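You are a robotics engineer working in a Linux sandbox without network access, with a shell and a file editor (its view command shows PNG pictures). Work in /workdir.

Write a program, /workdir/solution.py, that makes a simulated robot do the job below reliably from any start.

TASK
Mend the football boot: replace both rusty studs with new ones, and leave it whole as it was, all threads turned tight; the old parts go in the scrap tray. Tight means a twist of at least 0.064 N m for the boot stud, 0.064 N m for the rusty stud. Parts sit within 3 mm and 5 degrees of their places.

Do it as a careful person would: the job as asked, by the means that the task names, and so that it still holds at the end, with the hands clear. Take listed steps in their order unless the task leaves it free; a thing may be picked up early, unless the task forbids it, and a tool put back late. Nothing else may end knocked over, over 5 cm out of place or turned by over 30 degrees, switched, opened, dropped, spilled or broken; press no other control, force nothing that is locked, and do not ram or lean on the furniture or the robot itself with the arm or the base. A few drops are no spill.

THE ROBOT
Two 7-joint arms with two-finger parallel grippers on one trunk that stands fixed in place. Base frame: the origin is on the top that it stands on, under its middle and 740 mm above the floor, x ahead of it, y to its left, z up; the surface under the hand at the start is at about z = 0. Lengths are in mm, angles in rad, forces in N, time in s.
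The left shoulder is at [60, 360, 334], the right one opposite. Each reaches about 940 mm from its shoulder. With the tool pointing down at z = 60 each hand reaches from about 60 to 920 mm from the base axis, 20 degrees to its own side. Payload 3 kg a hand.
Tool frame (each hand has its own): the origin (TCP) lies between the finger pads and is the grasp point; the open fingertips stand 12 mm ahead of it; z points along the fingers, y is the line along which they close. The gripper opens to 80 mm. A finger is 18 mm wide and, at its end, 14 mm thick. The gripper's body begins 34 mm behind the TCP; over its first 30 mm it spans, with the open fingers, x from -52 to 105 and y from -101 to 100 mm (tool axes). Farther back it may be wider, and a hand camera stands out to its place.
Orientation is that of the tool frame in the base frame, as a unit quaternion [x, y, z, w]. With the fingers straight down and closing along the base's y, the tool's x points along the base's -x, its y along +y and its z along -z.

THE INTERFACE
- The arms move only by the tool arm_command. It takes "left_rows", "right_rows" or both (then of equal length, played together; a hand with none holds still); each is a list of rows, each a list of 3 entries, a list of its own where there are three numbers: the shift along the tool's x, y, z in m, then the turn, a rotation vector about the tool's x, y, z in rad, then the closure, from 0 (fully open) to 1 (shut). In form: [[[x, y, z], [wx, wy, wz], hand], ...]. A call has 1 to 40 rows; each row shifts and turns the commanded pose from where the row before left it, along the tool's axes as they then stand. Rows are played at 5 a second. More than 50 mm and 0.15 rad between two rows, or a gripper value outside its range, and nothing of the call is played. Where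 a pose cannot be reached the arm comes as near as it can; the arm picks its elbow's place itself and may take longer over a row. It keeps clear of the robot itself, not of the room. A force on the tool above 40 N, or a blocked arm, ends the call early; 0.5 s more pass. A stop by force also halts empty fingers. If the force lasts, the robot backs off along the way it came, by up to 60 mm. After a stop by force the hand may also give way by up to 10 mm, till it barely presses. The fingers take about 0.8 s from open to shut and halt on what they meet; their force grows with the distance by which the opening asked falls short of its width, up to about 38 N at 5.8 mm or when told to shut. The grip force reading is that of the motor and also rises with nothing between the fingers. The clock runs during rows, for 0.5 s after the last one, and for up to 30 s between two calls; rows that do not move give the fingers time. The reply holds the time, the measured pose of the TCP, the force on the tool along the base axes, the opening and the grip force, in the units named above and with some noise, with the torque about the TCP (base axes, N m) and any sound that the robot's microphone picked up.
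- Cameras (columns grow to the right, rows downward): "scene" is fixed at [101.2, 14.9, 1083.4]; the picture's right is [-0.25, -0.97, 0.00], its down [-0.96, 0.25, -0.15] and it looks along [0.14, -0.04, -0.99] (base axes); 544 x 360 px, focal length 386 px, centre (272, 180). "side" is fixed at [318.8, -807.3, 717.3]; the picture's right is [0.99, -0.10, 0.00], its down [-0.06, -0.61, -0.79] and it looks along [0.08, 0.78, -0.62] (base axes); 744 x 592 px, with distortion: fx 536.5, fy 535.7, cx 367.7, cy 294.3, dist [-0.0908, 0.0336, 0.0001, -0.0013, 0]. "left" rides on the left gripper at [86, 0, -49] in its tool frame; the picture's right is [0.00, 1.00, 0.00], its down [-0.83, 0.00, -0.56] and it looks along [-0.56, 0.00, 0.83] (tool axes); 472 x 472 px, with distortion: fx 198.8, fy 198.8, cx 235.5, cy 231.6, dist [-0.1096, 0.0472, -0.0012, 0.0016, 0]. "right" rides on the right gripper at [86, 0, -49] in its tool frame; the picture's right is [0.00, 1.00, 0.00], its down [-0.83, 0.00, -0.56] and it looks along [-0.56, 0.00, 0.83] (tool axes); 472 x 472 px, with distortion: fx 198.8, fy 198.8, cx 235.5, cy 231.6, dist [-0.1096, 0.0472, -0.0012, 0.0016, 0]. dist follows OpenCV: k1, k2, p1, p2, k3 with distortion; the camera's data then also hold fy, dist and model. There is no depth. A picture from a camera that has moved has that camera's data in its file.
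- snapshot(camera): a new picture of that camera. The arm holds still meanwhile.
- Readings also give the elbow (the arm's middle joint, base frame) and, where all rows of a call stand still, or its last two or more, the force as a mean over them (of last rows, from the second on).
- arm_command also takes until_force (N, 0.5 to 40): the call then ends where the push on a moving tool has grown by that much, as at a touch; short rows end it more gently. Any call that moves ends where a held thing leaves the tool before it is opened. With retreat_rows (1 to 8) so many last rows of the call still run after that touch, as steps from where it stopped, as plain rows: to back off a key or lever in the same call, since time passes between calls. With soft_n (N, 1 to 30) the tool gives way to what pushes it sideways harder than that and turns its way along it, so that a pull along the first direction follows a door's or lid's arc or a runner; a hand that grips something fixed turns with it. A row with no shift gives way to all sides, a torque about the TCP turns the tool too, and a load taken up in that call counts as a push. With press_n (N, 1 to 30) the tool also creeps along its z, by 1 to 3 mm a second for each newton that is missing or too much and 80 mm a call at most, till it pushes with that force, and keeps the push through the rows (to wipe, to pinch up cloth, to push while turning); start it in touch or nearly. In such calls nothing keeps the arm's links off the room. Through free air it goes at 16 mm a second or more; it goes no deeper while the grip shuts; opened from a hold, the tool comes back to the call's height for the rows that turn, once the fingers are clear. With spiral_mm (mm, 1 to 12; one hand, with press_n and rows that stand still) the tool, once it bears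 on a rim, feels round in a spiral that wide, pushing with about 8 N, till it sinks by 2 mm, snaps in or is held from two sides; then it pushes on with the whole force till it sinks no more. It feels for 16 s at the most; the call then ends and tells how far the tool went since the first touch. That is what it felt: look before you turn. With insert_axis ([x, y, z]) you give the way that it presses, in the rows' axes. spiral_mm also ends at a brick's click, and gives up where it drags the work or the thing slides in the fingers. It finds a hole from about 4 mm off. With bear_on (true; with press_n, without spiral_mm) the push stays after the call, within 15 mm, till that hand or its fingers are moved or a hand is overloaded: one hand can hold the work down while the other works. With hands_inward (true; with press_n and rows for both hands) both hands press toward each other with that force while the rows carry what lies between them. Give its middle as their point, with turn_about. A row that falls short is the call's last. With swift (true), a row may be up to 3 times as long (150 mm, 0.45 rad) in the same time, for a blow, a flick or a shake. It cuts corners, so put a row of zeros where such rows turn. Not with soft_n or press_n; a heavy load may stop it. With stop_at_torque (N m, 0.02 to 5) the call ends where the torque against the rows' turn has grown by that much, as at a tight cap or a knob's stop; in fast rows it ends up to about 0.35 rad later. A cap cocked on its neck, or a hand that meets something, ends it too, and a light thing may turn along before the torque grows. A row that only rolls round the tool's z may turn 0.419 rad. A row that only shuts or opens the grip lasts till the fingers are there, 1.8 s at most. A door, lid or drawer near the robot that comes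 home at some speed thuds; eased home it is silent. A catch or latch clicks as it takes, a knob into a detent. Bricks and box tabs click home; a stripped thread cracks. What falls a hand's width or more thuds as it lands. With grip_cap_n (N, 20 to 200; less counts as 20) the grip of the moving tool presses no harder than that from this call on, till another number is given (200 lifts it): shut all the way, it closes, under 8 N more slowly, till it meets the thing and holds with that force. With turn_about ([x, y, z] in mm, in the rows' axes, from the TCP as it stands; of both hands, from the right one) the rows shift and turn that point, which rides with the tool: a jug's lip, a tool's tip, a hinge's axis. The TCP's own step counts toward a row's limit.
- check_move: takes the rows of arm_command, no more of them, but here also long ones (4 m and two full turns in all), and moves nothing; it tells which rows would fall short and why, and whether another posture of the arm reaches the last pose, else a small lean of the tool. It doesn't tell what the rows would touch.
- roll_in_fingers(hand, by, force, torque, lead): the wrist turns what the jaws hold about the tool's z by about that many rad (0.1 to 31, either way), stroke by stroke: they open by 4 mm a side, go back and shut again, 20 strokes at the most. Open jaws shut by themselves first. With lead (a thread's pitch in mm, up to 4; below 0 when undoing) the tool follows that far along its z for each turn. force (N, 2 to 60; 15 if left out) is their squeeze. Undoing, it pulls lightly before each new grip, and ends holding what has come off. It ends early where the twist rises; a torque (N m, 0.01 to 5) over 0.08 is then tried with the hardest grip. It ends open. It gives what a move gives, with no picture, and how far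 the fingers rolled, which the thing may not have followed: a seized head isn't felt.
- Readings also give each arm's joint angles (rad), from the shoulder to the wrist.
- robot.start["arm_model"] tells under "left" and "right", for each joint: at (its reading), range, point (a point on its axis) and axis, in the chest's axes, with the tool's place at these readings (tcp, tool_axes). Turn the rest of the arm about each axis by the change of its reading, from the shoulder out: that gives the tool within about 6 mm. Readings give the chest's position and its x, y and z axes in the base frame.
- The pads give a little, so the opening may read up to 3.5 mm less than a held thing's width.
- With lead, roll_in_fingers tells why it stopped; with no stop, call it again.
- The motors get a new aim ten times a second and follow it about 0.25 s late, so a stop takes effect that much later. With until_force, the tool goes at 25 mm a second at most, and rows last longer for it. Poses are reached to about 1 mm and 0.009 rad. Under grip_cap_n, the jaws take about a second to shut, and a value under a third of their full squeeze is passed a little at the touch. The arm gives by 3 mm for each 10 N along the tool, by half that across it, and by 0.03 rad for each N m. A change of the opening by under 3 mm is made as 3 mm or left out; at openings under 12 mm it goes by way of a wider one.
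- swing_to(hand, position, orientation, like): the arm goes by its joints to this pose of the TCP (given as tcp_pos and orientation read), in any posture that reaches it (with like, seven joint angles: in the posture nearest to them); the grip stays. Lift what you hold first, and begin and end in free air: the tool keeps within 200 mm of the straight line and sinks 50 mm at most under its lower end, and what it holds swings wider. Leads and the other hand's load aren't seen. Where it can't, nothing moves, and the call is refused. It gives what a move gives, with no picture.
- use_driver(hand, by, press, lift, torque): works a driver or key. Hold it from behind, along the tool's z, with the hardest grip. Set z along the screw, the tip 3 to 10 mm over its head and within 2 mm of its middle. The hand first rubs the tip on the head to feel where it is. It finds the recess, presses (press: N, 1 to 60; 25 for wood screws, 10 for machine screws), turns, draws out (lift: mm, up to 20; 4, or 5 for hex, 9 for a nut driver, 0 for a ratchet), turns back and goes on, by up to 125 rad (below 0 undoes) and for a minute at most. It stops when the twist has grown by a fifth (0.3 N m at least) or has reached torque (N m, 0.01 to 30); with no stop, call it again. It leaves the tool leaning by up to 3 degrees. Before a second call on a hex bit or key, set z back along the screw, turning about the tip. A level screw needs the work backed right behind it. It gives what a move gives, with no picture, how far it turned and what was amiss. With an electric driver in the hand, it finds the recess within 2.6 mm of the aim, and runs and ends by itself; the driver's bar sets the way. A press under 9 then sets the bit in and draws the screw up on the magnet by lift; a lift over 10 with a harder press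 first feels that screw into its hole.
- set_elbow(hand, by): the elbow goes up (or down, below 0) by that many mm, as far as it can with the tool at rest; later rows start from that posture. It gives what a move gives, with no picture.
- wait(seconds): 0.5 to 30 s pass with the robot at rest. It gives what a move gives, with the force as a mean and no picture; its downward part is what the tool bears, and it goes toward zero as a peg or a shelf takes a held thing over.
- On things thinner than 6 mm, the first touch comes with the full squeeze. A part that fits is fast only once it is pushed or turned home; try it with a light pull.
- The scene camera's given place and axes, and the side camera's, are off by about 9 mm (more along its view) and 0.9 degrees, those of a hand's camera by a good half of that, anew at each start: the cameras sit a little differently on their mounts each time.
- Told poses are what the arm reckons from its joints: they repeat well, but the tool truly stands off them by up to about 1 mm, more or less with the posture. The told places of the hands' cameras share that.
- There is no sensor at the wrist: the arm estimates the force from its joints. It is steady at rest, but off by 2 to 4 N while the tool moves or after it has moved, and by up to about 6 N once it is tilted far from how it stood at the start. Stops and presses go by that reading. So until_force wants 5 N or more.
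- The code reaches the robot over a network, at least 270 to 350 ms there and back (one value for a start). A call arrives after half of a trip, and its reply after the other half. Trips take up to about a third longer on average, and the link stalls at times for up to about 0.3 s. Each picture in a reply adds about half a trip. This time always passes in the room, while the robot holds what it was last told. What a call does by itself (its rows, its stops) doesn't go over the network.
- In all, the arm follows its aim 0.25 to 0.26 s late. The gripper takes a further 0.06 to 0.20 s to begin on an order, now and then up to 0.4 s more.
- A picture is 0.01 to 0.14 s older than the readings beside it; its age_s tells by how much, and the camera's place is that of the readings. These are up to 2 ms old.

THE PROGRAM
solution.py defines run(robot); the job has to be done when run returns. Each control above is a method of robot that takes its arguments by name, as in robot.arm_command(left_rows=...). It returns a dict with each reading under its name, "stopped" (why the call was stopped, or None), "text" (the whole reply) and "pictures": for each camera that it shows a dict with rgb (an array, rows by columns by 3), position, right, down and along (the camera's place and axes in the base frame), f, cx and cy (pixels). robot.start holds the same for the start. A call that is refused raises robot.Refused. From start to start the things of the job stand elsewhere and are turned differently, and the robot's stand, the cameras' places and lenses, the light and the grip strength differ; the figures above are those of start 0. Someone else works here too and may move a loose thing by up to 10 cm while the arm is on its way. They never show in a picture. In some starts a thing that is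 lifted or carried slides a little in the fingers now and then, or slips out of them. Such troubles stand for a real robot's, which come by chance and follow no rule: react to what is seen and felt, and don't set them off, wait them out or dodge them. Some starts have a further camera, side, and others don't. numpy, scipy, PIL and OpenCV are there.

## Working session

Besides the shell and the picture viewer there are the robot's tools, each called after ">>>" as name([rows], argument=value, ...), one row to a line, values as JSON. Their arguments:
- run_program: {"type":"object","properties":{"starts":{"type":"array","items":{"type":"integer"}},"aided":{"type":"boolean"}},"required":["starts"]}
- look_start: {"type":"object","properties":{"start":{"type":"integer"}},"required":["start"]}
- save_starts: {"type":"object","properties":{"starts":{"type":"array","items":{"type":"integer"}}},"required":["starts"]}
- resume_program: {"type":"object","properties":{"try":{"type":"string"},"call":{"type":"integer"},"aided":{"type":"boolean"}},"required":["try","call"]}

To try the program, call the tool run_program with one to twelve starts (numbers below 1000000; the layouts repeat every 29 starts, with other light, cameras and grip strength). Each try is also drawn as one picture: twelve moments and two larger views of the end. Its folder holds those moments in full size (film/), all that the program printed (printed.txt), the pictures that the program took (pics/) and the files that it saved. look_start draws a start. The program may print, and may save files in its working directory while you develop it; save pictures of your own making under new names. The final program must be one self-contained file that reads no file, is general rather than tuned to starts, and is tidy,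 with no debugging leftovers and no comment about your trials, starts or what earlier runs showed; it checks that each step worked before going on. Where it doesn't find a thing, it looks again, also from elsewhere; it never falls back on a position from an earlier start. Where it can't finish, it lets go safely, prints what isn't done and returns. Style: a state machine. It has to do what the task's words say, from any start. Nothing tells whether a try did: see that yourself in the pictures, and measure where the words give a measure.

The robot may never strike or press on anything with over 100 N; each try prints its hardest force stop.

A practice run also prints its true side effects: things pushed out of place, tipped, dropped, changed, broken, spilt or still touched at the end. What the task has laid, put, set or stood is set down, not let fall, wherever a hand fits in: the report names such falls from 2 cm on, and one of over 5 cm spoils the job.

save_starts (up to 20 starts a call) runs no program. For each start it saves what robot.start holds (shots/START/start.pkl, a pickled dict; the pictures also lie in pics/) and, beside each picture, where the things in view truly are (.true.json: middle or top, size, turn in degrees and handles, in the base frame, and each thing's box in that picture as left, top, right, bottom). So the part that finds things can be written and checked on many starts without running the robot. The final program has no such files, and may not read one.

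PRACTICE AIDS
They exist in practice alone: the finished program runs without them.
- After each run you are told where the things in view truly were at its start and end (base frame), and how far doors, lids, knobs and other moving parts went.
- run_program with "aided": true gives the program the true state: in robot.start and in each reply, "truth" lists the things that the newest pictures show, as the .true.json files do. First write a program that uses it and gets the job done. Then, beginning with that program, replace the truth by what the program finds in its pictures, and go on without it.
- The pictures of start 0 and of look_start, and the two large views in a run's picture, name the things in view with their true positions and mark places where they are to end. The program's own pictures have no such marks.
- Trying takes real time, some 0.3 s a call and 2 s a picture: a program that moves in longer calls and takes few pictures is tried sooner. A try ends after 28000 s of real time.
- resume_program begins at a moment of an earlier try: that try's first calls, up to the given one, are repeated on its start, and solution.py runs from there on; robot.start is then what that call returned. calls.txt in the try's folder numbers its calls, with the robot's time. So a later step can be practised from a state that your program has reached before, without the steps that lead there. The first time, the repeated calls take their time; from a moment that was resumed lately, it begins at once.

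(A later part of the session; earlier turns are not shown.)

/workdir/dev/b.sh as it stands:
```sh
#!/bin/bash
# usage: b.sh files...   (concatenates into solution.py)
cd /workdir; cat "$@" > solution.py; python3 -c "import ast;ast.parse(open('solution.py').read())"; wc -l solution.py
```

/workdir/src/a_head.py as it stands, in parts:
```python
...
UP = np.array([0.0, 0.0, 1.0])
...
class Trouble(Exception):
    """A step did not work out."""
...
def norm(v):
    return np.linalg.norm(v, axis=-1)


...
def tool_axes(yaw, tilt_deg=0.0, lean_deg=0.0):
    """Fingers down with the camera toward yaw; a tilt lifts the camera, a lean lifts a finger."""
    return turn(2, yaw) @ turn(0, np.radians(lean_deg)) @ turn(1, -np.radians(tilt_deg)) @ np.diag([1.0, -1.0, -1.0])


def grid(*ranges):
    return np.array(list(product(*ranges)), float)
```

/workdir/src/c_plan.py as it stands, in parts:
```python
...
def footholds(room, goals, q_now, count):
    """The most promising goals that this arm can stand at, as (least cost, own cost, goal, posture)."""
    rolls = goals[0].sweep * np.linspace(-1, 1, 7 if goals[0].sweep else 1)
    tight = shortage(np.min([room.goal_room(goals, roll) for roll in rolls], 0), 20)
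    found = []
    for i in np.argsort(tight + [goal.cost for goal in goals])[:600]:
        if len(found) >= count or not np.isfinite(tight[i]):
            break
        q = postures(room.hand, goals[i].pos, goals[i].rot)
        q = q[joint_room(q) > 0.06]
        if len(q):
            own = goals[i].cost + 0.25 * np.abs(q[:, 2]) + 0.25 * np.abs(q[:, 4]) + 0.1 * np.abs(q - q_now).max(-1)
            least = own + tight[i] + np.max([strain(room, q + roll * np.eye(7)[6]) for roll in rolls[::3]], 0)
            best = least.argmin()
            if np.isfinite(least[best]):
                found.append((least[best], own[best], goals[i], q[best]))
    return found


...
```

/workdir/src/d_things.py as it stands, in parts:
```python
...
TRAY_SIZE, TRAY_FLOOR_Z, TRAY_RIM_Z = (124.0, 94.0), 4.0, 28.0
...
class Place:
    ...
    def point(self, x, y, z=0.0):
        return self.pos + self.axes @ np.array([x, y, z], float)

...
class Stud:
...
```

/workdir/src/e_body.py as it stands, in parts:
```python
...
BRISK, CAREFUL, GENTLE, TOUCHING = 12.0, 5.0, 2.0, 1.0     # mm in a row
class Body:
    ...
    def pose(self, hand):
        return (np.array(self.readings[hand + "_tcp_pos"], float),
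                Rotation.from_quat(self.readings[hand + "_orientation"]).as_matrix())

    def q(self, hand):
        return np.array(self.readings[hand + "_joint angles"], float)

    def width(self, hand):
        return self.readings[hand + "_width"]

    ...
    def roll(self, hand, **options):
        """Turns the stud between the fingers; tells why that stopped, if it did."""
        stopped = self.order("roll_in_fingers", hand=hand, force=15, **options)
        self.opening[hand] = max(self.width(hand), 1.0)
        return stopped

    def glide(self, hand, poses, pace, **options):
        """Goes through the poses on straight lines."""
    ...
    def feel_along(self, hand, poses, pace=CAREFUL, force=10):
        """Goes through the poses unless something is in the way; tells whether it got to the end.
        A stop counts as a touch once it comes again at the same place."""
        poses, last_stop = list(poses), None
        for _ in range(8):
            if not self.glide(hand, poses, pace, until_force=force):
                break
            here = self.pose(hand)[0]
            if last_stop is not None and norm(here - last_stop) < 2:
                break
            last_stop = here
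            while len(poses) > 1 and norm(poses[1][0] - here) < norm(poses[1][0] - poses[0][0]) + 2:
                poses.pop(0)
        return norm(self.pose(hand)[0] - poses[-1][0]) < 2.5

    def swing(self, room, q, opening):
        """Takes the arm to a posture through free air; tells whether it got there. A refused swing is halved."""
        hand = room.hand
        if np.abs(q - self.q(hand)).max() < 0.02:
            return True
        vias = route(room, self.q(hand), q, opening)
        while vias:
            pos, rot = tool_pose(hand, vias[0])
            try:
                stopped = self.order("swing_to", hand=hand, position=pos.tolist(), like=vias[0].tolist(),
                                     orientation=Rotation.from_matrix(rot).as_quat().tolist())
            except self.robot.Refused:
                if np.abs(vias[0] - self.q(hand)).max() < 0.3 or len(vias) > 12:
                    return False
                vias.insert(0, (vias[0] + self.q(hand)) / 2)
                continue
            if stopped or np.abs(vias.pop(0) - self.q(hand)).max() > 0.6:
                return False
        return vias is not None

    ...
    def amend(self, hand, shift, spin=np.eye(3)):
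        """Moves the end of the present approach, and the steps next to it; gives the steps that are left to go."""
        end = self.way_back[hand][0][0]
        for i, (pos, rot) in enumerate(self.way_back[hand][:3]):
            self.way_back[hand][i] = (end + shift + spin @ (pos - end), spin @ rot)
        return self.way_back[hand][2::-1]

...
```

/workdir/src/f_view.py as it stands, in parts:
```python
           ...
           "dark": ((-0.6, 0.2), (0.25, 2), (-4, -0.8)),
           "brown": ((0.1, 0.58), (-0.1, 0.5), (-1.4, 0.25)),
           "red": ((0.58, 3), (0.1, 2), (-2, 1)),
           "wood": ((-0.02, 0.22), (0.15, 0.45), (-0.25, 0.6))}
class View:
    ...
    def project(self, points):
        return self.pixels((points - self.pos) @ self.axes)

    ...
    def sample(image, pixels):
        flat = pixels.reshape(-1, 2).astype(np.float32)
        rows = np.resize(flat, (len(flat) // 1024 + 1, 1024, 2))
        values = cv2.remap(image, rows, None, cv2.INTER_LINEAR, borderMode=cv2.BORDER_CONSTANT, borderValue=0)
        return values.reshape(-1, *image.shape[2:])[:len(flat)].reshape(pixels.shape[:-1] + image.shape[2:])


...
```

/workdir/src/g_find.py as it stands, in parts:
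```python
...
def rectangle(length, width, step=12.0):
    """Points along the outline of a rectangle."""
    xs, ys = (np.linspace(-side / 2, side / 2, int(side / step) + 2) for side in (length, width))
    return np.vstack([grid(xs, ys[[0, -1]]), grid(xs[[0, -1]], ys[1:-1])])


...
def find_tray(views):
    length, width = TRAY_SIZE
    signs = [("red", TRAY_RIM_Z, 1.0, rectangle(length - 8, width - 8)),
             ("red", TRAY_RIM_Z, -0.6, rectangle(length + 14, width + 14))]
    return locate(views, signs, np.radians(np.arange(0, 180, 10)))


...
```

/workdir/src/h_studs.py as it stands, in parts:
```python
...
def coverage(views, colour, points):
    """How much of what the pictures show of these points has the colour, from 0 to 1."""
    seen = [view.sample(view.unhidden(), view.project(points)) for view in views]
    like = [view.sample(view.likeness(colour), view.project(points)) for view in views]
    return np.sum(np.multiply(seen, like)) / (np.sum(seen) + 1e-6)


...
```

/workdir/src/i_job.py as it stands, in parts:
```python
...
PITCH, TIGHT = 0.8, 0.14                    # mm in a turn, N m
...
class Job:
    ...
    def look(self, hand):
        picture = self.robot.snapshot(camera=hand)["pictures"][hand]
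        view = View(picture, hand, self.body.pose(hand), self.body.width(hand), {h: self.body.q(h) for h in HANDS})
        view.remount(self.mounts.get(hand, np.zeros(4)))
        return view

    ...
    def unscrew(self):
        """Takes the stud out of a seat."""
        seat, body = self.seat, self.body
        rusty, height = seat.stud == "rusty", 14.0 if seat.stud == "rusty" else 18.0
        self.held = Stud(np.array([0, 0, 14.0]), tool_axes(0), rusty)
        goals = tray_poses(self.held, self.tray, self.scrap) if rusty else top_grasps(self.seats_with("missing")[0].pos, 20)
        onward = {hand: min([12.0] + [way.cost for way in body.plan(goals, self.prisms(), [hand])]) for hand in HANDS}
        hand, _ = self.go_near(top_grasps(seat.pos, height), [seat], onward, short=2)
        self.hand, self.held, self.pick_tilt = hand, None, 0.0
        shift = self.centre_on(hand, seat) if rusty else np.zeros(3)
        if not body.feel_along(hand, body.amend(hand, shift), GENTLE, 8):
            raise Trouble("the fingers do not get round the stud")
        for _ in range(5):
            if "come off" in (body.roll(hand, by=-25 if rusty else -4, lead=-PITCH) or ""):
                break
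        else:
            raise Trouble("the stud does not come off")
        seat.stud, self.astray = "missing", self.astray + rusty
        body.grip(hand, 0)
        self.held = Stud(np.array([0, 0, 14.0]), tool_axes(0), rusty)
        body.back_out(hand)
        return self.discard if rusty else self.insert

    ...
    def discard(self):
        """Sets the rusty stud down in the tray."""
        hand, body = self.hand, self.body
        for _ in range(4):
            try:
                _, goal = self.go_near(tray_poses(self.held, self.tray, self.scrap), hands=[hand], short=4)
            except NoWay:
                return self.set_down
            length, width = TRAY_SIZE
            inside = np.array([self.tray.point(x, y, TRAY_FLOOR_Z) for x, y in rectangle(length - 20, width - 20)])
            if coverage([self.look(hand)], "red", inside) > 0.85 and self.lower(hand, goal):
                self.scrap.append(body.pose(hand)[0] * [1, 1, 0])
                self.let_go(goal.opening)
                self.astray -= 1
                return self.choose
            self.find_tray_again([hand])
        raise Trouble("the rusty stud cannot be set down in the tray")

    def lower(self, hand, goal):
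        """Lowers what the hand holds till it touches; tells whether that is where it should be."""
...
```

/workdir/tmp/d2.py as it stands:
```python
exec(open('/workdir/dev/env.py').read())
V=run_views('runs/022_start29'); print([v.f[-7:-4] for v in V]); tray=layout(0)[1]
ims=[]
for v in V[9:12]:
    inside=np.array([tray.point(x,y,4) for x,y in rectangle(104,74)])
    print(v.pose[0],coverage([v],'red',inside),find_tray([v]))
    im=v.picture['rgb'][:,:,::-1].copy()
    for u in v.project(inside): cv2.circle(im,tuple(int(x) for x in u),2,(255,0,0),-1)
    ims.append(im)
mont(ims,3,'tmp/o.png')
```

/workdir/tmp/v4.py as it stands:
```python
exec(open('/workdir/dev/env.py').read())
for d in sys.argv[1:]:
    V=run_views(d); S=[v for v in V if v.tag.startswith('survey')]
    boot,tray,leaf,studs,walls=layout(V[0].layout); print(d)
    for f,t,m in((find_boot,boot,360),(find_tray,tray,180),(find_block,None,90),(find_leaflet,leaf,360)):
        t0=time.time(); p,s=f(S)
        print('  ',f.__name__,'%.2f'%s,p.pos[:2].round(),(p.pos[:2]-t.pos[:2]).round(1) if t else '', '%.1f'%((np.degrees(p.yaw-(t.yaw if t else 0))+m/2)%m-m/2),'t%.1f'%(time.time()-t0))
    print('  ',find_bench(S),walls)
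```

View /workdir/tmp/o.png

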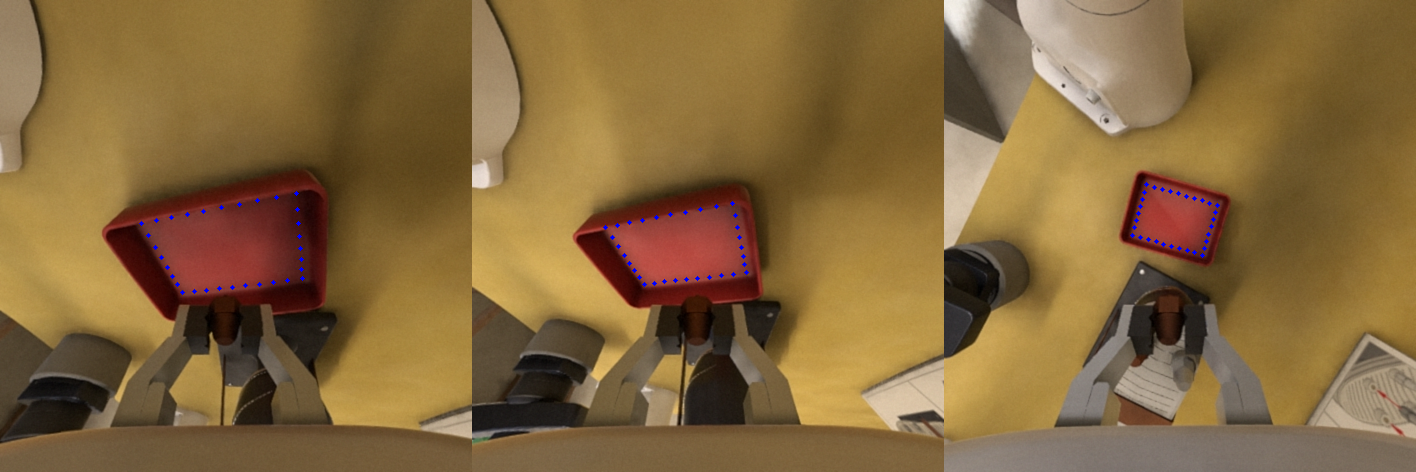

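```bash
cd /workdir; cat >> tmp/d2.py <<'E'
v=V[9]; P=np.array([tray.point(x,y,4) for x,y in grid((-40,0,40),(-20,0,20))]); print(v.sample(v.colour,v.project(P)))
print(v.sample(v.colour,v.project(v.pose[0][None]+v.pose[1]@[0,0,6])))
E
python3 tmp/d2.py | tail -10; python3 - <<'E'
s=open('src/i_job.py').read()
s=s.replace('''            length, width = TRAY_SIZE
            inside = np.array([self.tray.point(x, y, TRAY_FLOOR_Z) for x, y in rectangle(length - 20, width - 20)])
            if coverage([self.look(hand)], "red", inside) > 0.85 and self.lower(hand, goal):
''','''            tray, score = find_tray([self.look(hand)])
            in_place = score > 0.3 and norm(tray.pos - self.tray.pos) < 18 and abs(np.sin(tray.yaw - self.tray.yaw)) < 0.3
            if in_place and self.lower(hand, goal):
''')
a=s.index('        rusty, height = seat.stud'); b=s.index('        goals = tray_poses')
s=s[:a]+'''        rusty, height = seat.stud == "rusty", 13.5 if seat.stud == "rusty" else 16.0
        self.held = Stud(np.array([0, 0, 12.0]), tool_axes(0), rusty)
'''+s[b:]
s=s.replace('''        if not body.feel_along(hand, body.amend(hand, shift), GENTLE, 8):
            raise Trouble("the fingers do not get round the stud")
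        for _ in range(5):
            if "come off" in (body.roll(hand, by=-25 if rusty else -4, lead=-PITCH) or ""):
                break
''','''        steps = body.amend(hand, shift)
        if not body.feel_along(hand, steps, GENTLE, 8):
            raise Trouble("the fingers do not get round the stud")
        for _ in range(6):
            if "come off" in (body.roll(hand, by=-25 if rusty else -4, lead=-PITCH / 2) or ""):
                break
            body.feel_along(hand, [(steps[-1][0] + 0.5 * UP, body.pose(hand)[1])], GENTLE, 8)
''')
s=s.replace("self.held = Stud(np.array([0, 0, 14.0]), tool_axes(0), rusty)","self.held = Stud(np.array([0, 0, 12.0]), tool_axes(0), rusty)")
open('src/i_job.py','w').write(s)
s=open('src/c_plan.py').read()
s=s.replace("0.25 * np.abs(q[:, 4])","0.4 * q[:, 4] ** 2")
open('src/c_plan.py','w').write(s)
E
dev/b.sh src/[a-y]_*.py dev/log.py dev/drun.py
```

```text
[[ 0.7   0.52 -0.63]
 [ 0.69  0.55 -0.54]
 [ 0.6   0.58 -0.5 ]
 [ 0.56  0.54 -0.23]
 [ 0.65  0.52 -0.17]
 [ 0.67  0.52 -0.15]
 [ 0.46  0.53 -0.18]
 [ 0.55  0.55 -0.08]
 [ 0.57  0.52 -0.08]]
[[ 0.51 -0.14 -1.2 ]]
1590 solution.py
```

>>> run_program(starts=[29], aided=true)

```text
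start 29: the program ran to its end; ended at 260 s after 35 calls; force stops 0; side effects: fb rusty4 is still touched; picture: runs/023_start29/film.png
truly, at the start (base frame, mm): boot stud middle [266.0, 108.0, 150.0], turned -90.0 degrees; boot stud middle [307.0, -391.0, 8.0], turned -118.0 degrees; boot stud middle [276.0, -18.0, 150.0], turned -90.0 degrees; boot stud middle [215.0, -18.0, 150.0], turned -90.0 degrees; boot stud middle [339.0, -352.0, 8.0], turned -144.0 degrees; boot stud middle [216.0, -74.0, 150.0], turned -90.0 degrees; rusty stud middle [226.0, 108.0, 150.0], turned -90.0 degrees; rusty stud middle [276.0, -74.0, 150.0], turned -90.0 degrees; scrap top [201.0, 206.0, 4.0], turned -167.0 degrees; leaflet middle [651.0, -12.0, 133.0], turned -90.0 degrees
truly, at the end (base frame, mm): boot stud middle [266.0, 108.0, 150.0], turned -90.0 degrees; boot stud middle [307.0, -391.0, 8.0], turned -118.0 degrees; boot stud middle [276.0, -18.0, 150.0], turned -90.0 degrees; boot stud middle [215.0, -18.0, 150.0], turned -90.0 degrees; boot stud middle [339.0, -352.0, 8.0], turned -144.0 degrees; boot stud middle [216.0, -74.0, 150.0], turned -90.0 degrees; rusty stud middle [226.0, 108.0, 150.0], turned -90.0 degrees; rusty stud middle [282.0, -72.0, 197.0], turned -105.0 degrees; scrap top [201.0, 206.0, 4.0], turned -167.0 degrees; scrap tray middle [201.0, 206.0, 14.0], turned -167.0 degrees; leaflet middle [651.0, -12.0, 133.0], turned -90.0 degrees
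TROUBLE unscrew 35 the right hand is caught on something
```

```bash
cd /workdir; tail -22 runs/023_start29/log.txt | cut -c1-260
```

```text
## unscrew call 16 t22
[17] t31 swing l   -> [527.4, 360.4, 638.2] w 80.0 F [0.2, -0.1, -0.9] dq 0.01 q [ 0.01 -0.3  -0.01  1.65 -0.    1.6  -0.78]
[18] t33 arm_c r 1  -> [527.6, -360.1, 638.2] w 25.8 F [-0.5, -0.8, 0.0] 
[19] t35 swing r   -> [404.4, -69.2, 473.6] w 25.8 F [-0.2, -1.7, 0.6] dq 0.01 q [-0.08 -0.55  0.59  2.18  0.41  1.31 -0.89]
[20] t37 swing r   -> [282.7, -73.7, 203.4] w 25.8 F [0.2, 0.1, 1.4] dq 0.06 q [-0.2  -0.75  1.2   2.72  0.8   0.99 -0.98]
[21] t39 arm_c r 6 {'until_force': 10} -> [277.8, -72.1, 180.7] w 25.8 F [0.2, -0.6, 1.0] 
  near r #0/3 c3.7 [277. -73. 157.] y-105 t0 o26 n5
[22] t41 arm_c r 8  -> [277.7, -72.5, 180.6] w 25.8 F [0.8, -0.4, 1.4] 
[23] snap right
[24] t46 arm_c r 17  -> [277.4, -72.6, 181.3] w 25.8 F [-1.1, -2.4, 0.3] 
[25] snap right
[26] t49 arm_c r 9  -> [278.0, -71.5, 180.2] w 25.8 F [-1.0, -0.8, 0.0] 
[27] t53 arm_c r 16 {'until_force': 8} -> [277.0, -74.8, 156.5] w 25.8 F [-1.1, -0.1, 1.5] 
[28] t124 roll_ r  {'force': 15, 'by': -25, 'lead': -0.4} -> [276.0, -73.9, 157.9] w 27.4 F [0.2, -0.8, 0.7]  fingers rolled: -15.202 strokes: 7
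[29] t125 arm_c r 1 {'until_force': 8} -> [277.0, -74.2, 156.8] w 27.4 F [0.0, -0.7, 1.2] 
[30] t197 roll_ r  {'force': 15, 'by': -25, 'lead': -0.4} -> [275.8, -74.3, 158.3] w 25.3 F [-1.3, -1.1, -0.2]  fingers rolled: -16.057 strokes: 6
[31] t198 arm_c r 1 {'until_force': 8} -> [277.0, -74.5, 157.4] w 25.3 F [-1.5, -0.8, 0.5] 
[32] t241 roll_ r  {'force': 15, 'by': -25, 'lead': -0.4} -> [275.7, -74.2, 163.2] w 15.4 F [-0.5, -0.3, -0.6]  fingers rolled: -9.425 strokes: 4 stopped: it has come off its thread and is still held
[33] t242 arm_c r 1  -> [275.7, -74.2, 163.2] w 15.4 F [-0.7, -0.3, -0.6] 
[34] t251 arm_c r 40 {'until_force': 15} -> [275.8, -74.4, 171.3] w 15.4 F [-0.3, -1.3, 0.7] 
[35] t260 arm_c r 38 {'until_force': 15} -> [282.1, -72.1, 200.4] w 15.4 F [-0.9, -1.8, -0.8] 
TROUBLE the right hand is caught on something
```

```bash
cd /workdir; python3 - <<'E'
s=open('src/e_body.py').read()
s=s.replace('''        self.opening[hand] = max(self.width(hand), 1.0)
        return stopped
''','''        self.opening[hand] = max(self.width(hand), 1.0)
        self.way_back[hand] = [(pos, self.pose(hand)[1]) for pos, _ in self.way_back[hand]]
        return stopped
''')
a=s.index('        poses, last_stop = list(poses), None'); b=s.index('    def swing')
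s=s[:a]+'''        poses, last_stop = list(poses), None
        for _ in range(8):
            stopped = self.glide(hand, poses, pace, until_force=force)
            here = self.pose(hand)[0]
            if norm(here - poses[-1][0]) < (0.8 if stopped else 1.6) or last_stop is not None and norm(here - last_stop) < 2:
                break
            last_stop = here
            while len(poses) > 1 and norm(poses[1][0] - here) < norm(poses[1][0] - poses[0][0]) + 2:
                poses.pop(0)
        return norm(self.pose(hand)[0] - poses[-1][0]) < 2.5

'''+s[b:]
open('src/e_body.py','w').write(s)
s=open('src/f_view.py').read()
s=s.replace('''"brown": ((0.1, 0.58), (-0.1, 0.5), (-1.4, 0.25)),''','''"brown": ((0.1, 0.62), (-0.3, 0.4), (-1.5, 0.25)),''')
s=s.replace('''"red": ((0.58, 3), (0.1, 2), (-2, 1)),''','''"red": ((0.45, 3), (0.25, 2), (-2, 1)),''')
open('src/f_view.py','w').write(s)
E
OMP_NUM_THREADS=1 python3 tmp/v4.py runs/019_start{29,30,31,32,34,35} | grep -E "tray|boot" ; dev/b.sh src/[a-y]_*.py dev/log.py dev/drun.py
```

```text
   find_boot 0.50 [247.   1.] [0.8 0.8] 0.5 t0.6
   find_tray 0.64 [202. 204.] [ 0.6 -2.3] 1.4 t0.3
   find_boot 0.58 [194.  50.] [-2.5 -0. ] -0.1 t0.6
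   find_tray 0.77 [265. 345.] [ 0.3 -5.8] -0.6 t0.3
   find_boot 0.52 [247. 198.] [ 1.1 -2.4] -2.0 t0.6
   find_tray 0.83 [371. 422.] [ 3.2 -9.2] 0.3 t0.3
   find_boot 0.49 [ 249. -100.] [ 2.9 -0.1] 0.4 t0.6
   find_tray 0.63 [278. 186.] [ 0.2 -1. ] 1.1 t0.3
   find_boot 0.50 [244.  -1.] [-1.8 -0.8] -1.4 t0.6
   find_tray 0.63 [247. 270.] [-1.  -4.1] 0.1 t0.3
   find_boot 0.50 [198.   1.] [1.8 0.9] -1.4 t0.6
   find_tray 0.73 [352. 255.] [ 2.1 -2.7] -1.0 t0.3
1590 solution.py
```

>>> run_program(starts=[29], aided=true)

```text
start 29: the program ran to its end; ended at 343 s after 79 calls; force stops 0; side effects: none; picture: runs/024_start29/film.png
truly, at the start (base frame, mm): boot stud middle [266.0, 108.0, 150.0], turned -90.0 degrees; boot stud middle [307.0, -391.0, 8.0], turned -118.0 degrees; boot stud middle [276.0, -18.0, 150.0], turned -90.0 degrees; boot stud middle [215.0, -18.0, 150.0], turned -90.0 degrees; boot stud middle [339.0, -352.0, 8.0], turned -144.0 degrees; boot stud middle [216.0, -74.0, 150.0], turned -90.0 degrees; rusty stud middle [226.0, 108.0, 150.0], turned -90.0 degrees; rusty stud middle [276.0, -74.0, 150.0], turned -90.0 degrees; scrap top [201.0, 206.0, 4.0], turned -167.0 degrees; leaflet middle [651.0, -12.0, 133.0], turned -90.0 degrees
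truly, at the end (base frame, mm): boot stud middle [266.0, 108.0, 150.0], turned -90.0 degrees; boot stud middle [307.0, -391.0, 8.0], turned -118.0 degrees; boot stud middle [276.0, -18.0, 150.0], turned -90.0 degrees; boot stud middle [215.0, -18.0, 150.0], turned -90.0 degrees; boot stud middle [339.0, -352.0, 8.0], turned -144.0 degrees; boot stud middle [216.0, -74.0, 150.0], turned -90.0 degrees; rusty stud middle [226.0, 108.0, 150.0], turned -90.0 degrees; rusty stud middle [203.0, 205.0, 17.0], turned 150.0 degrees; scrap top [201.0, 207.0, 4.0], turned -167.0 degrees; scrap tray middle [201.0, 207.0, 14.0], turned -167.0 degrees
TROUBLE discard 79 the right hand is caught on something
```

```bash
cd /workdir; wc -l src/*.py dev/*.py; cat runs/024_start29/log.txt | cut -c1-260 | tail -120
```

```text
    66 src/a_head.py
   226 src/b_arm.py
   162 src/c_plan.py
   206 src/d_things.py
   143 src/e_body.py
   121 src/f_view.py
    97 src/g_find.py
   127 src/h_studs.py
   362 src/i_job.py
    51 dev/base.py
    38 dev/drun.py
    19 dev/e1.py
    18 dev/e10.py
     8 dev/e11.py
    10 dev/e12.py
     6 dev/e13.py
    32 dev/e14.py
    22 dev/e15.py
    30 dev/e2.py
    37 dev/e3.py
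    19 dev/e4.py
    37 dev/e5.py
    19 dev/e6.py
    29 dev/e7.py
    13 dev/e8.py
    15 dev/e9.py
    28 dev/env.py
    55 dev/kin.py
     6 dev/l0.py
    12 dev/layouts.py
    42 dev/log.py
    14 dev/mont.py
    19 dev/rect.py
    19 dev/truth.py
     5 dev/util.py
  2113 total
## survey call 0 t0
[1] t2 swing l   -> [527.9, 360.2, 638.4] w 80.0 F [1.1, 0.4, -1.0] dq 0.01 q [ 0.01 -0.3  -0.01  1.65 -0.    1.6  -0.78]
[2] t4 swing r   -> [383.4, -260.2, 331.5] w 80.0 F [2.4, -1.0, 0.4] dq 0.02 q [ 0.47 -0.27 -0.24  2.33  0.09  1.65  0.24]
  near r #0/3 c0.1 [ 384. -260.  331.] y180 t34 o80 n1
[3] snap right
[4] t6 swing r   -> [213.5, -99.5, 331.1] w 80.0 F [0.2, -0.9, -0.4] dq 0.04 q [ 0.94 -0.52 -0.15  2.58  0.35  1.5   0.73]
  near r #0/3 c0.1 [ 214. -100.  331.] y180 t34 o80 n1
[5] snap right
[6] t9 swing r   -> [494.1, -60.5, 330.6] w 80.0 F [0.8, -1.2, 1.0] dq 0.01 q [0.33 0.27 0.19 1.7  0.23 1.7  0.49]
  near r #0/3 c0.2 [494. -60. 331.] y180 t34 o80 n1
[7] snap right
[8] t13 swing r   -> [527.8, -360.4, 638.6] w 80.0 F [-0.7, -0.3, 0.3] dq 0.01 q [ 0.01 -0.3  -0.01  1.65 -0.    1.6  -0.78]
[9] t15 swing l   -> [383.4, 259.9, 331.0] w 80.0 F [1.9, 1.8, -0.1] dq 0.02 q [ 0.47 -0.27 -0.24  2.32  0.09  1.65  0.25]
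  near l #0/3 c0.2 [384. 260. 331.] y180 t34 o80 n1
[10] snap left
[11] t17 swing l   -> [213.8, 99.7, 330.9] w 80.0 F [2.1, 1.5, 0.0] dq 0.03 q [ 0.94 -0.52 -0.15  2.58  0.34  1.5   0.73]
  near l #0/3 c0.1 [214. 100. 331.] y180 t34 o80 n1
[12] snap left
[13] t20 swing l   -> [494.4, 60.5, 330.7] w 80.0 F [1.5, 1.1, -0.5] dq 0.00 q [0.31 0.28 0.2  1.69 0.23 1.7  0.49]
  near l #0/3 c0.2 [494.  60. 331.] y180 t34 o80 n1
[14] snap left
  seats [('rusty', [0.4, -0.3], [276.4, -74.3, 143.2]), ('rusty', [1.9, 0.1], [227.9, 108.1, 143.2])] spots [[337.0, -352.0, 8.0], [306.0, -393.0, 8.0], [258.0, 243.0, 8.0], [606.0, -140.0, 8.0]] {'right': array([-6.77,  0.85,  9.24,  0.01]), 'left': array([ 5
## choose call 14 t20
## unscrew call 14 t20
[15] t31 swing l   -> [527.7, 360.4, 638.6] w 80.0 F [-0.1, 0.5, -0.1] dq 0.01 q [ 0.01 -0.3  -0.01  1.65 -0.    1.61 -0.78]
[16] t32 arm_c r 1  -> [528.0, -360.0, 638.3] w 25.8 F [-0.7, -0.4, 0.0] 
[17] t34 swing r   -> [402.1, -68.1, 473.3] w 25.8 F [0.1, -1.6, 0.7] dq 0.02 q [-0.1  -0.56  0.61  2.18  0.42  1.32 -0.76]
[18] t36 swing r   -> [281.5, -74.5, 203.0] w 25.8 F [-0.7, -1.1, -0.2] dq 0.06 q [-0.2  -0.78  1.21  2.72  0.82  1.01 -0.73]
[19] t38 arm_c r 6 {'until_force': 10} -> [276.9, -74.5, 181.2] w 25.8 F [-0.3, -1.3, 1.5] 
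  near r #0/3 c3.7 [276. -74. 157.] y-120 t0 o26 n5
[20] t41 arm_c r 8  -> [276.8, -74.3, 181.0] w 25.8 F [0.5, -0.7, 2.0] 
[21] snap right
[22] t46 arm_c r 17  -> [276.9, -74.4, 180.9] w 25.8 F [-1.0, -1.0, 0.9] 
[23] snap right
[24] t49 arm_c r 9  -> [277.1, -74.0, 181.2] w 25.8 F [-1.0, -1.6, 0.3] 
[25] t52 arm_c r 15 {'until_force': 8} -> [276.6, -74.3, 156.8] w 25.8 F [-1.0, -0.5, 1.4] 
[26] t116 roll_ r  {'force': 15, 'by': -25, 'lead': -0.4} -> [276.4, -73.6, 158.9] w 28.3 F [-0.7, -0.5, 0.8]  fingers rolled: -15.533 strokes: 6
[27] t117 arm_c r 1 {'until_force': 8} -> [276.2, -74.5, 157.4] w 28.3 F [-0.2, -0.5, 1.1] 
[28] t188 roll_ r  {'force': 15, 'by': -25, 'lead': -0.4} -> [276.3, -73.4, 159.0] w 25.3 F [-0.7, -1.6, -0.1]  fingers rolled: -15.882 strokes: 6
[29] t190 arm_c r 2 {'until_force': 8} -> [277.2, -74.6, 157.4] w 25.3 F [-0.7, -1.1, 0.3] 
[30] t232 roll_ r  {'force': 15, 'by': -25, 'lead': -0.4} -> [276.0, -73.6, 164.0] w 15.4 F [0.4, -2.0, 0.1]  fingers rolled: -9.599 strokes: 4 stopped: it has come off its thread and is still held
[31] t233 arm_c r 1  -> [276.0, -73.6, 163.9] w 15.0 F [0.4, -2.1, 0.1] 
[32] t236 arm_c r 10 {'until_force': 15} -> [282.5, -74.4, 203.7] w 15.0 F [-0.7, -1.0, 0.1] 
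[33] snap right
  held [ 0.  0. 12.] [ 0.  0. -1.] true [-0.5 -0.5 11.2] [-0.02  0.03 -1.  ] w 15.0
  seats [('missing', [-5.1, 0.7], [276.6, -74.2, 143.2]), ('rusty', [1.9, 0.1], [227.9, 108.1, 143.2])] spots [[337.0, -352.0, 8.0], [306.0, -393.0, 8.0], [258.0, 243.0, 8.0], [606.0, -140.0, 8.0]] {'right': array([-6.77,  0.85,  9.24,  0.01]), 'left': array([
## discard call 33 t236
[34] t242 swing r   -> [303.3, -8.8, 242.3] w 15.0 F [0.3, -3.3, 1.1] dq 0.05 q [ 0.85 -0.27  0.12  2.65  0.02  0.67 -2.29]
[35] t245 swing r   -> [234.7, 127.6, 435.0] w 15.0 F [-0.5, -1.9, -1.2] dq 0.02 q [ 1.03 -0.41  0.18  2.41  0.13  0.58 -0.24]
[36] t249 swing r   -> [201.9, 203.9, 130.1] w 15.0 F [0.6, -1.4, 1.5] dq 0.02 q [ 1.75  0.39 -0.41  2.21  0.26  0.43  1.69]
[37] t253 arm_c r 15 {'until_force': 10} -> [201.7, 204.7, 69.5] w 15.0 F [0.3, -1.8, 2.0] 
  near r #0/3 c1.4 [202. 204.  22.] y150 t0 o26 n10
[38] snap right
[39] t255 arm_c r 10 {'until_force': 8} -> [201.9, 203.8, 62.4] w 15.0 F [-0.5, -1.9, 1.4]  right hand out of reach, approached as far as the arm can: row 4 (row 4: the arm would meet the robot's body; short by 4.0 mm and 0.017 rad)
[40] t256 arm_c r 7 {'until_force': 8} -> [201.9, 203.8, 62.5] w 15.0 F [-0.4, -1.8, 1.3]  right hand out of reach, approached as far as the arm can: row 1 (row 1: the arm would meet the robot's body; short by 4.0 mm and 0.017 rad)
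[41] t261 arm_c r 17 {'until_force': 15} -> [201.6, 203.4, 130.3] w 15.0 F [-0.3, -1.1, -0.5] 
[42] snap right
  held [ 0.  0. 12.] [ 0.  0. -1.] true [-0.2 -1.8 10.6] [ 0.01  0.29 -0.96] w 15.0
[43] t264 swing r   -> [205.2, 199.5, 159.1] w 15.0 F [-1.0, -1.7, 0.2] dq 0.03 q [ 1.35  0.4  -0.07  1.96  0.23  0.97  1.19]
[44] t266 swing r   -> [245.2, 228.7, 202.6] w 15.0 F [1.4, -1.4, 0.2] dq 0.01 q [0.98 0.61 0.24 1.52 0.19 1.44 0.62]
  near r #0/3 c0.2 [245. 229. 203.] y-150 t30 o30 n1
[45] snap right
[46] t270 swing r   -> [478.0, 130.1, 464.0] w 15.0 F [0.5, -0.8, 0.2] dq 0.04 q [ 0.93  0.09 -0.08  1.7   0.08  1.07  0.78]
[47] t272 swing r   -> [201.8, 206.2, 129.6] w 15.0 F [0.2, -1.8, 1.5] dq 0.02 q [ 1.83  0.41 -0.48  2.22  0.18  0.4   1.77]
[48] t276 arm_c r 15 {'until_force': 10} -> [202.6, 205.7, 70.2] w 15.0 F [0.1, -1.0, 0.4] 
  near r #0/3 c1.0 [202. 206.  22.] y150 t0 o26 n10
[49] snap right
[50] t278 arm_c r 10 {'until_force': 8} -> [203.0, 205.9, 65.8] w 15.0 F [-0.3, -0.3, -0.1]  right hand out of reach, approached as far as the arm can: row 3 (row 3: the arm would meet the robot's body; short by 4.0 mm and 0.017 rad)
[51] t279 arm_c r 8 {'until_force': 8} -> [202.8, 206.0, 65.9] w 15.0 F [-0.2, -0.2, -0.1]  right hand out of reach, approached as far as the arm can: row 1 (row 1: the arm would meet the robot's body; short by 4.0 mm and 0.017 rad)
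[52] t284 arm_c r 16 {'until_force': 15} -> [202.0, 205.8, 129.8] w 15.0 F [-1.4, -1.9, 0.0] 
[53] snap right
  held [ 0.  0. 12.] [ 0.  0. -1.] true [ 0.2 -1.7 10. ] [-0.05  0.38 -0.93] w 15.0
[54] t287 swing r   -> [264.5, 262.7, 256.9] w 15.0 F [0.4, -1.6, 1.2] dq 0.02 q [ 1.28  0.38 -0.07  1.77  0.19  0.97  1.09]
[55] t288 swing r   -> [245.5, 231.3, 202.5] w 15.0 F [0.1, -1.0, 0.3] dq 0.02 q [1.02 0.61 0.19 1.51 0.21 1.45 0.6 ]
  near r #0/3 c0.2 [246. 231. 203.] y-150 t30 o30 n1
[56] snap right
[57] t294 swing r   -> [475.6, 131.8, 463.4] w 15.0 F [-0.6, -0.3, 1.1] dq 0.07 q [ 0.91  0.09 -0.06  1.7   0.09  1.08  0.77]
[58] t297 swing r   -> [202.6, 206.0, 130.2] w 15.0 F [0.4, -0.4, 1.1] dq 0.03 q [ 1.83  0.41 -0.48  2.22  0.17  0.4   1.77]
[59] t300 arm_c r 15 {'until_force': 10} -> [201.6, 205.3, 69.9] w 15.0 F [-0.2, -2.0, 1.7] 
  near r #0/3 c1.0 [202. 206.  22.] y150 t0 o26 n10
[60] snap right
[61] t303 arm_c r 10 {'until_force': 8} -> [202.8, 206.0, 66.2] w 15.0 F [0.1, -1.6, 1.4]  right hand out of reach, approached as far as the arm can: row 3 (row 3: the arm would meet the robot's body; short by 4.0 mm and 0.017 rad)
[62] t304 arm_c r 8 {'until_force': 8} -> [202.8, 205.9, 66.3] w 15.0 F [0.1, -1.6, 1.4]  right hand out of reach, approached as far as the arm can: row 1 (row 1: the arm would meet the robot's body; short by 4.0 mm and 0.017 rad)
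[63] t308 arm_c r 16 {'until_force': 15} -> [201.4, 205.9, 129.4] w 15.0 F [0.1, -0.8, -0.9] 
[64] snap right
  held [ 0.  0. 12.] [ 0.  0. -1.] true [ 0.1 -2.9 10.4] [-0.05  0.38 -0.93] w 15.0
[65] t312 swing r   -> [455.7, 202.7, 379.7] w 15.0 F [-0.2, -0.6, 0.1] dq 0.02 q [ 1.28  0.18 -0.34  1.89  0.23  0.6   1.6 ]
[66] t315 swing r   -> [245.7, 231.0, 202.7] w 15.0 F [1.0, -1.2, 0.9] dq 0.02 q [1.01 0.61 0.2  1.51 0.2  1.44 0.61]
  near r #0/3 c0.2 [245. 231. 203.] y-150 t30 o30 n1
[67] snap right
[68] t320 swing r   -> [404.8, 298.3, 205.5] w 15.0 F [-0.5, -1.3, 0.4] dq 0.02 q [ 1.09  0.58 -0.01  1.68  0.29  0.54  1.54]
[69] t322 swing r   -> [203.6, 205.5, 130.0] w 15.0 F [0.6, 0.5, -0.1] dq 0.00 q [ 1.75  0.4  -0.41  2.21  0.27  0.43  1.68]
[70] t326 arm_c r 15 {'until_force': 10} -> [202.5, 205.4, 69.4] w 15.0 F [-0.6, -1.6, 2.0] 
  near r #0/3 c1.0 [203. 205.  22.] y150 t0 o26 n10
[71] snap right
[72] t328 arm_c r 10 {'until_force': 8} -> [203.4, 204.7, 63.0] w 15.0 F [0.1, -1.1, 1.6]  right hand out of reach, approached as far as the arm can: row 4 (row 4: the arm would meet the robot's body; short by 4.0 mm and 0.017 rad)
[73] t331 arm_c r 8 {'until_force': 8} -> [203.3, 205.8, 38.9] w 15.0 F [-0.8, -0.5, 0.6] 
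[74] t332 arm_c r 1 {'until_force': 8} -> [202.7, 205.1, 34.4] w 15.0 F [-0.6, -1.0, 1.0] 
[75] t336 arm_c r 21 {'until_force': 6} -> [202.9, 205.3, 20.9] w 15.0 F [-0.6, -2.0, 1.1]  stopped in row 18 (right hand): the force on the tool changed by as much as was asked; the commanded pose now lies on the row's line, as far along as the tool got
[76] t338 arm_c r 7 {'until_force': 6} -> [202.8, 205.3, 20.9] w 15.0 F [-0.3, -1.9, 0.8]  stopped in row 4 (right hand): the force on the tool changed by as much as was asked; the commanded pose now lies on the row's line, as far along as the tool got
[77] t339 arm_c r 1  -> [202.8, 205.3, 20.8] w 26.0 F [-0.5, -2.0, 0.5] 
[78] t342 arm_c r 27 {'until_force': 15} -> [202.9, 204.5, 50.2] w 26.0 F [0.5, -2.1, 0.0]  right hand out of reach, approached as far as the arm can: row 8 (row 8: the arm would meet the robot's body; short by 4.0 mm and 0.017 rad)
[79] t343 arm_c r 20 {'until_force': 15} -> [203.0, 204.4, 50.0] w 26.0 F [0.5, -2.0, 0.1]  right hand out of reach, approached as far as the arm can: row 1 (row 1: the arm would meet the robot's body; short by 4.0 mm and 0.017 rad)
TROUBLE the right hand is caught on something
```

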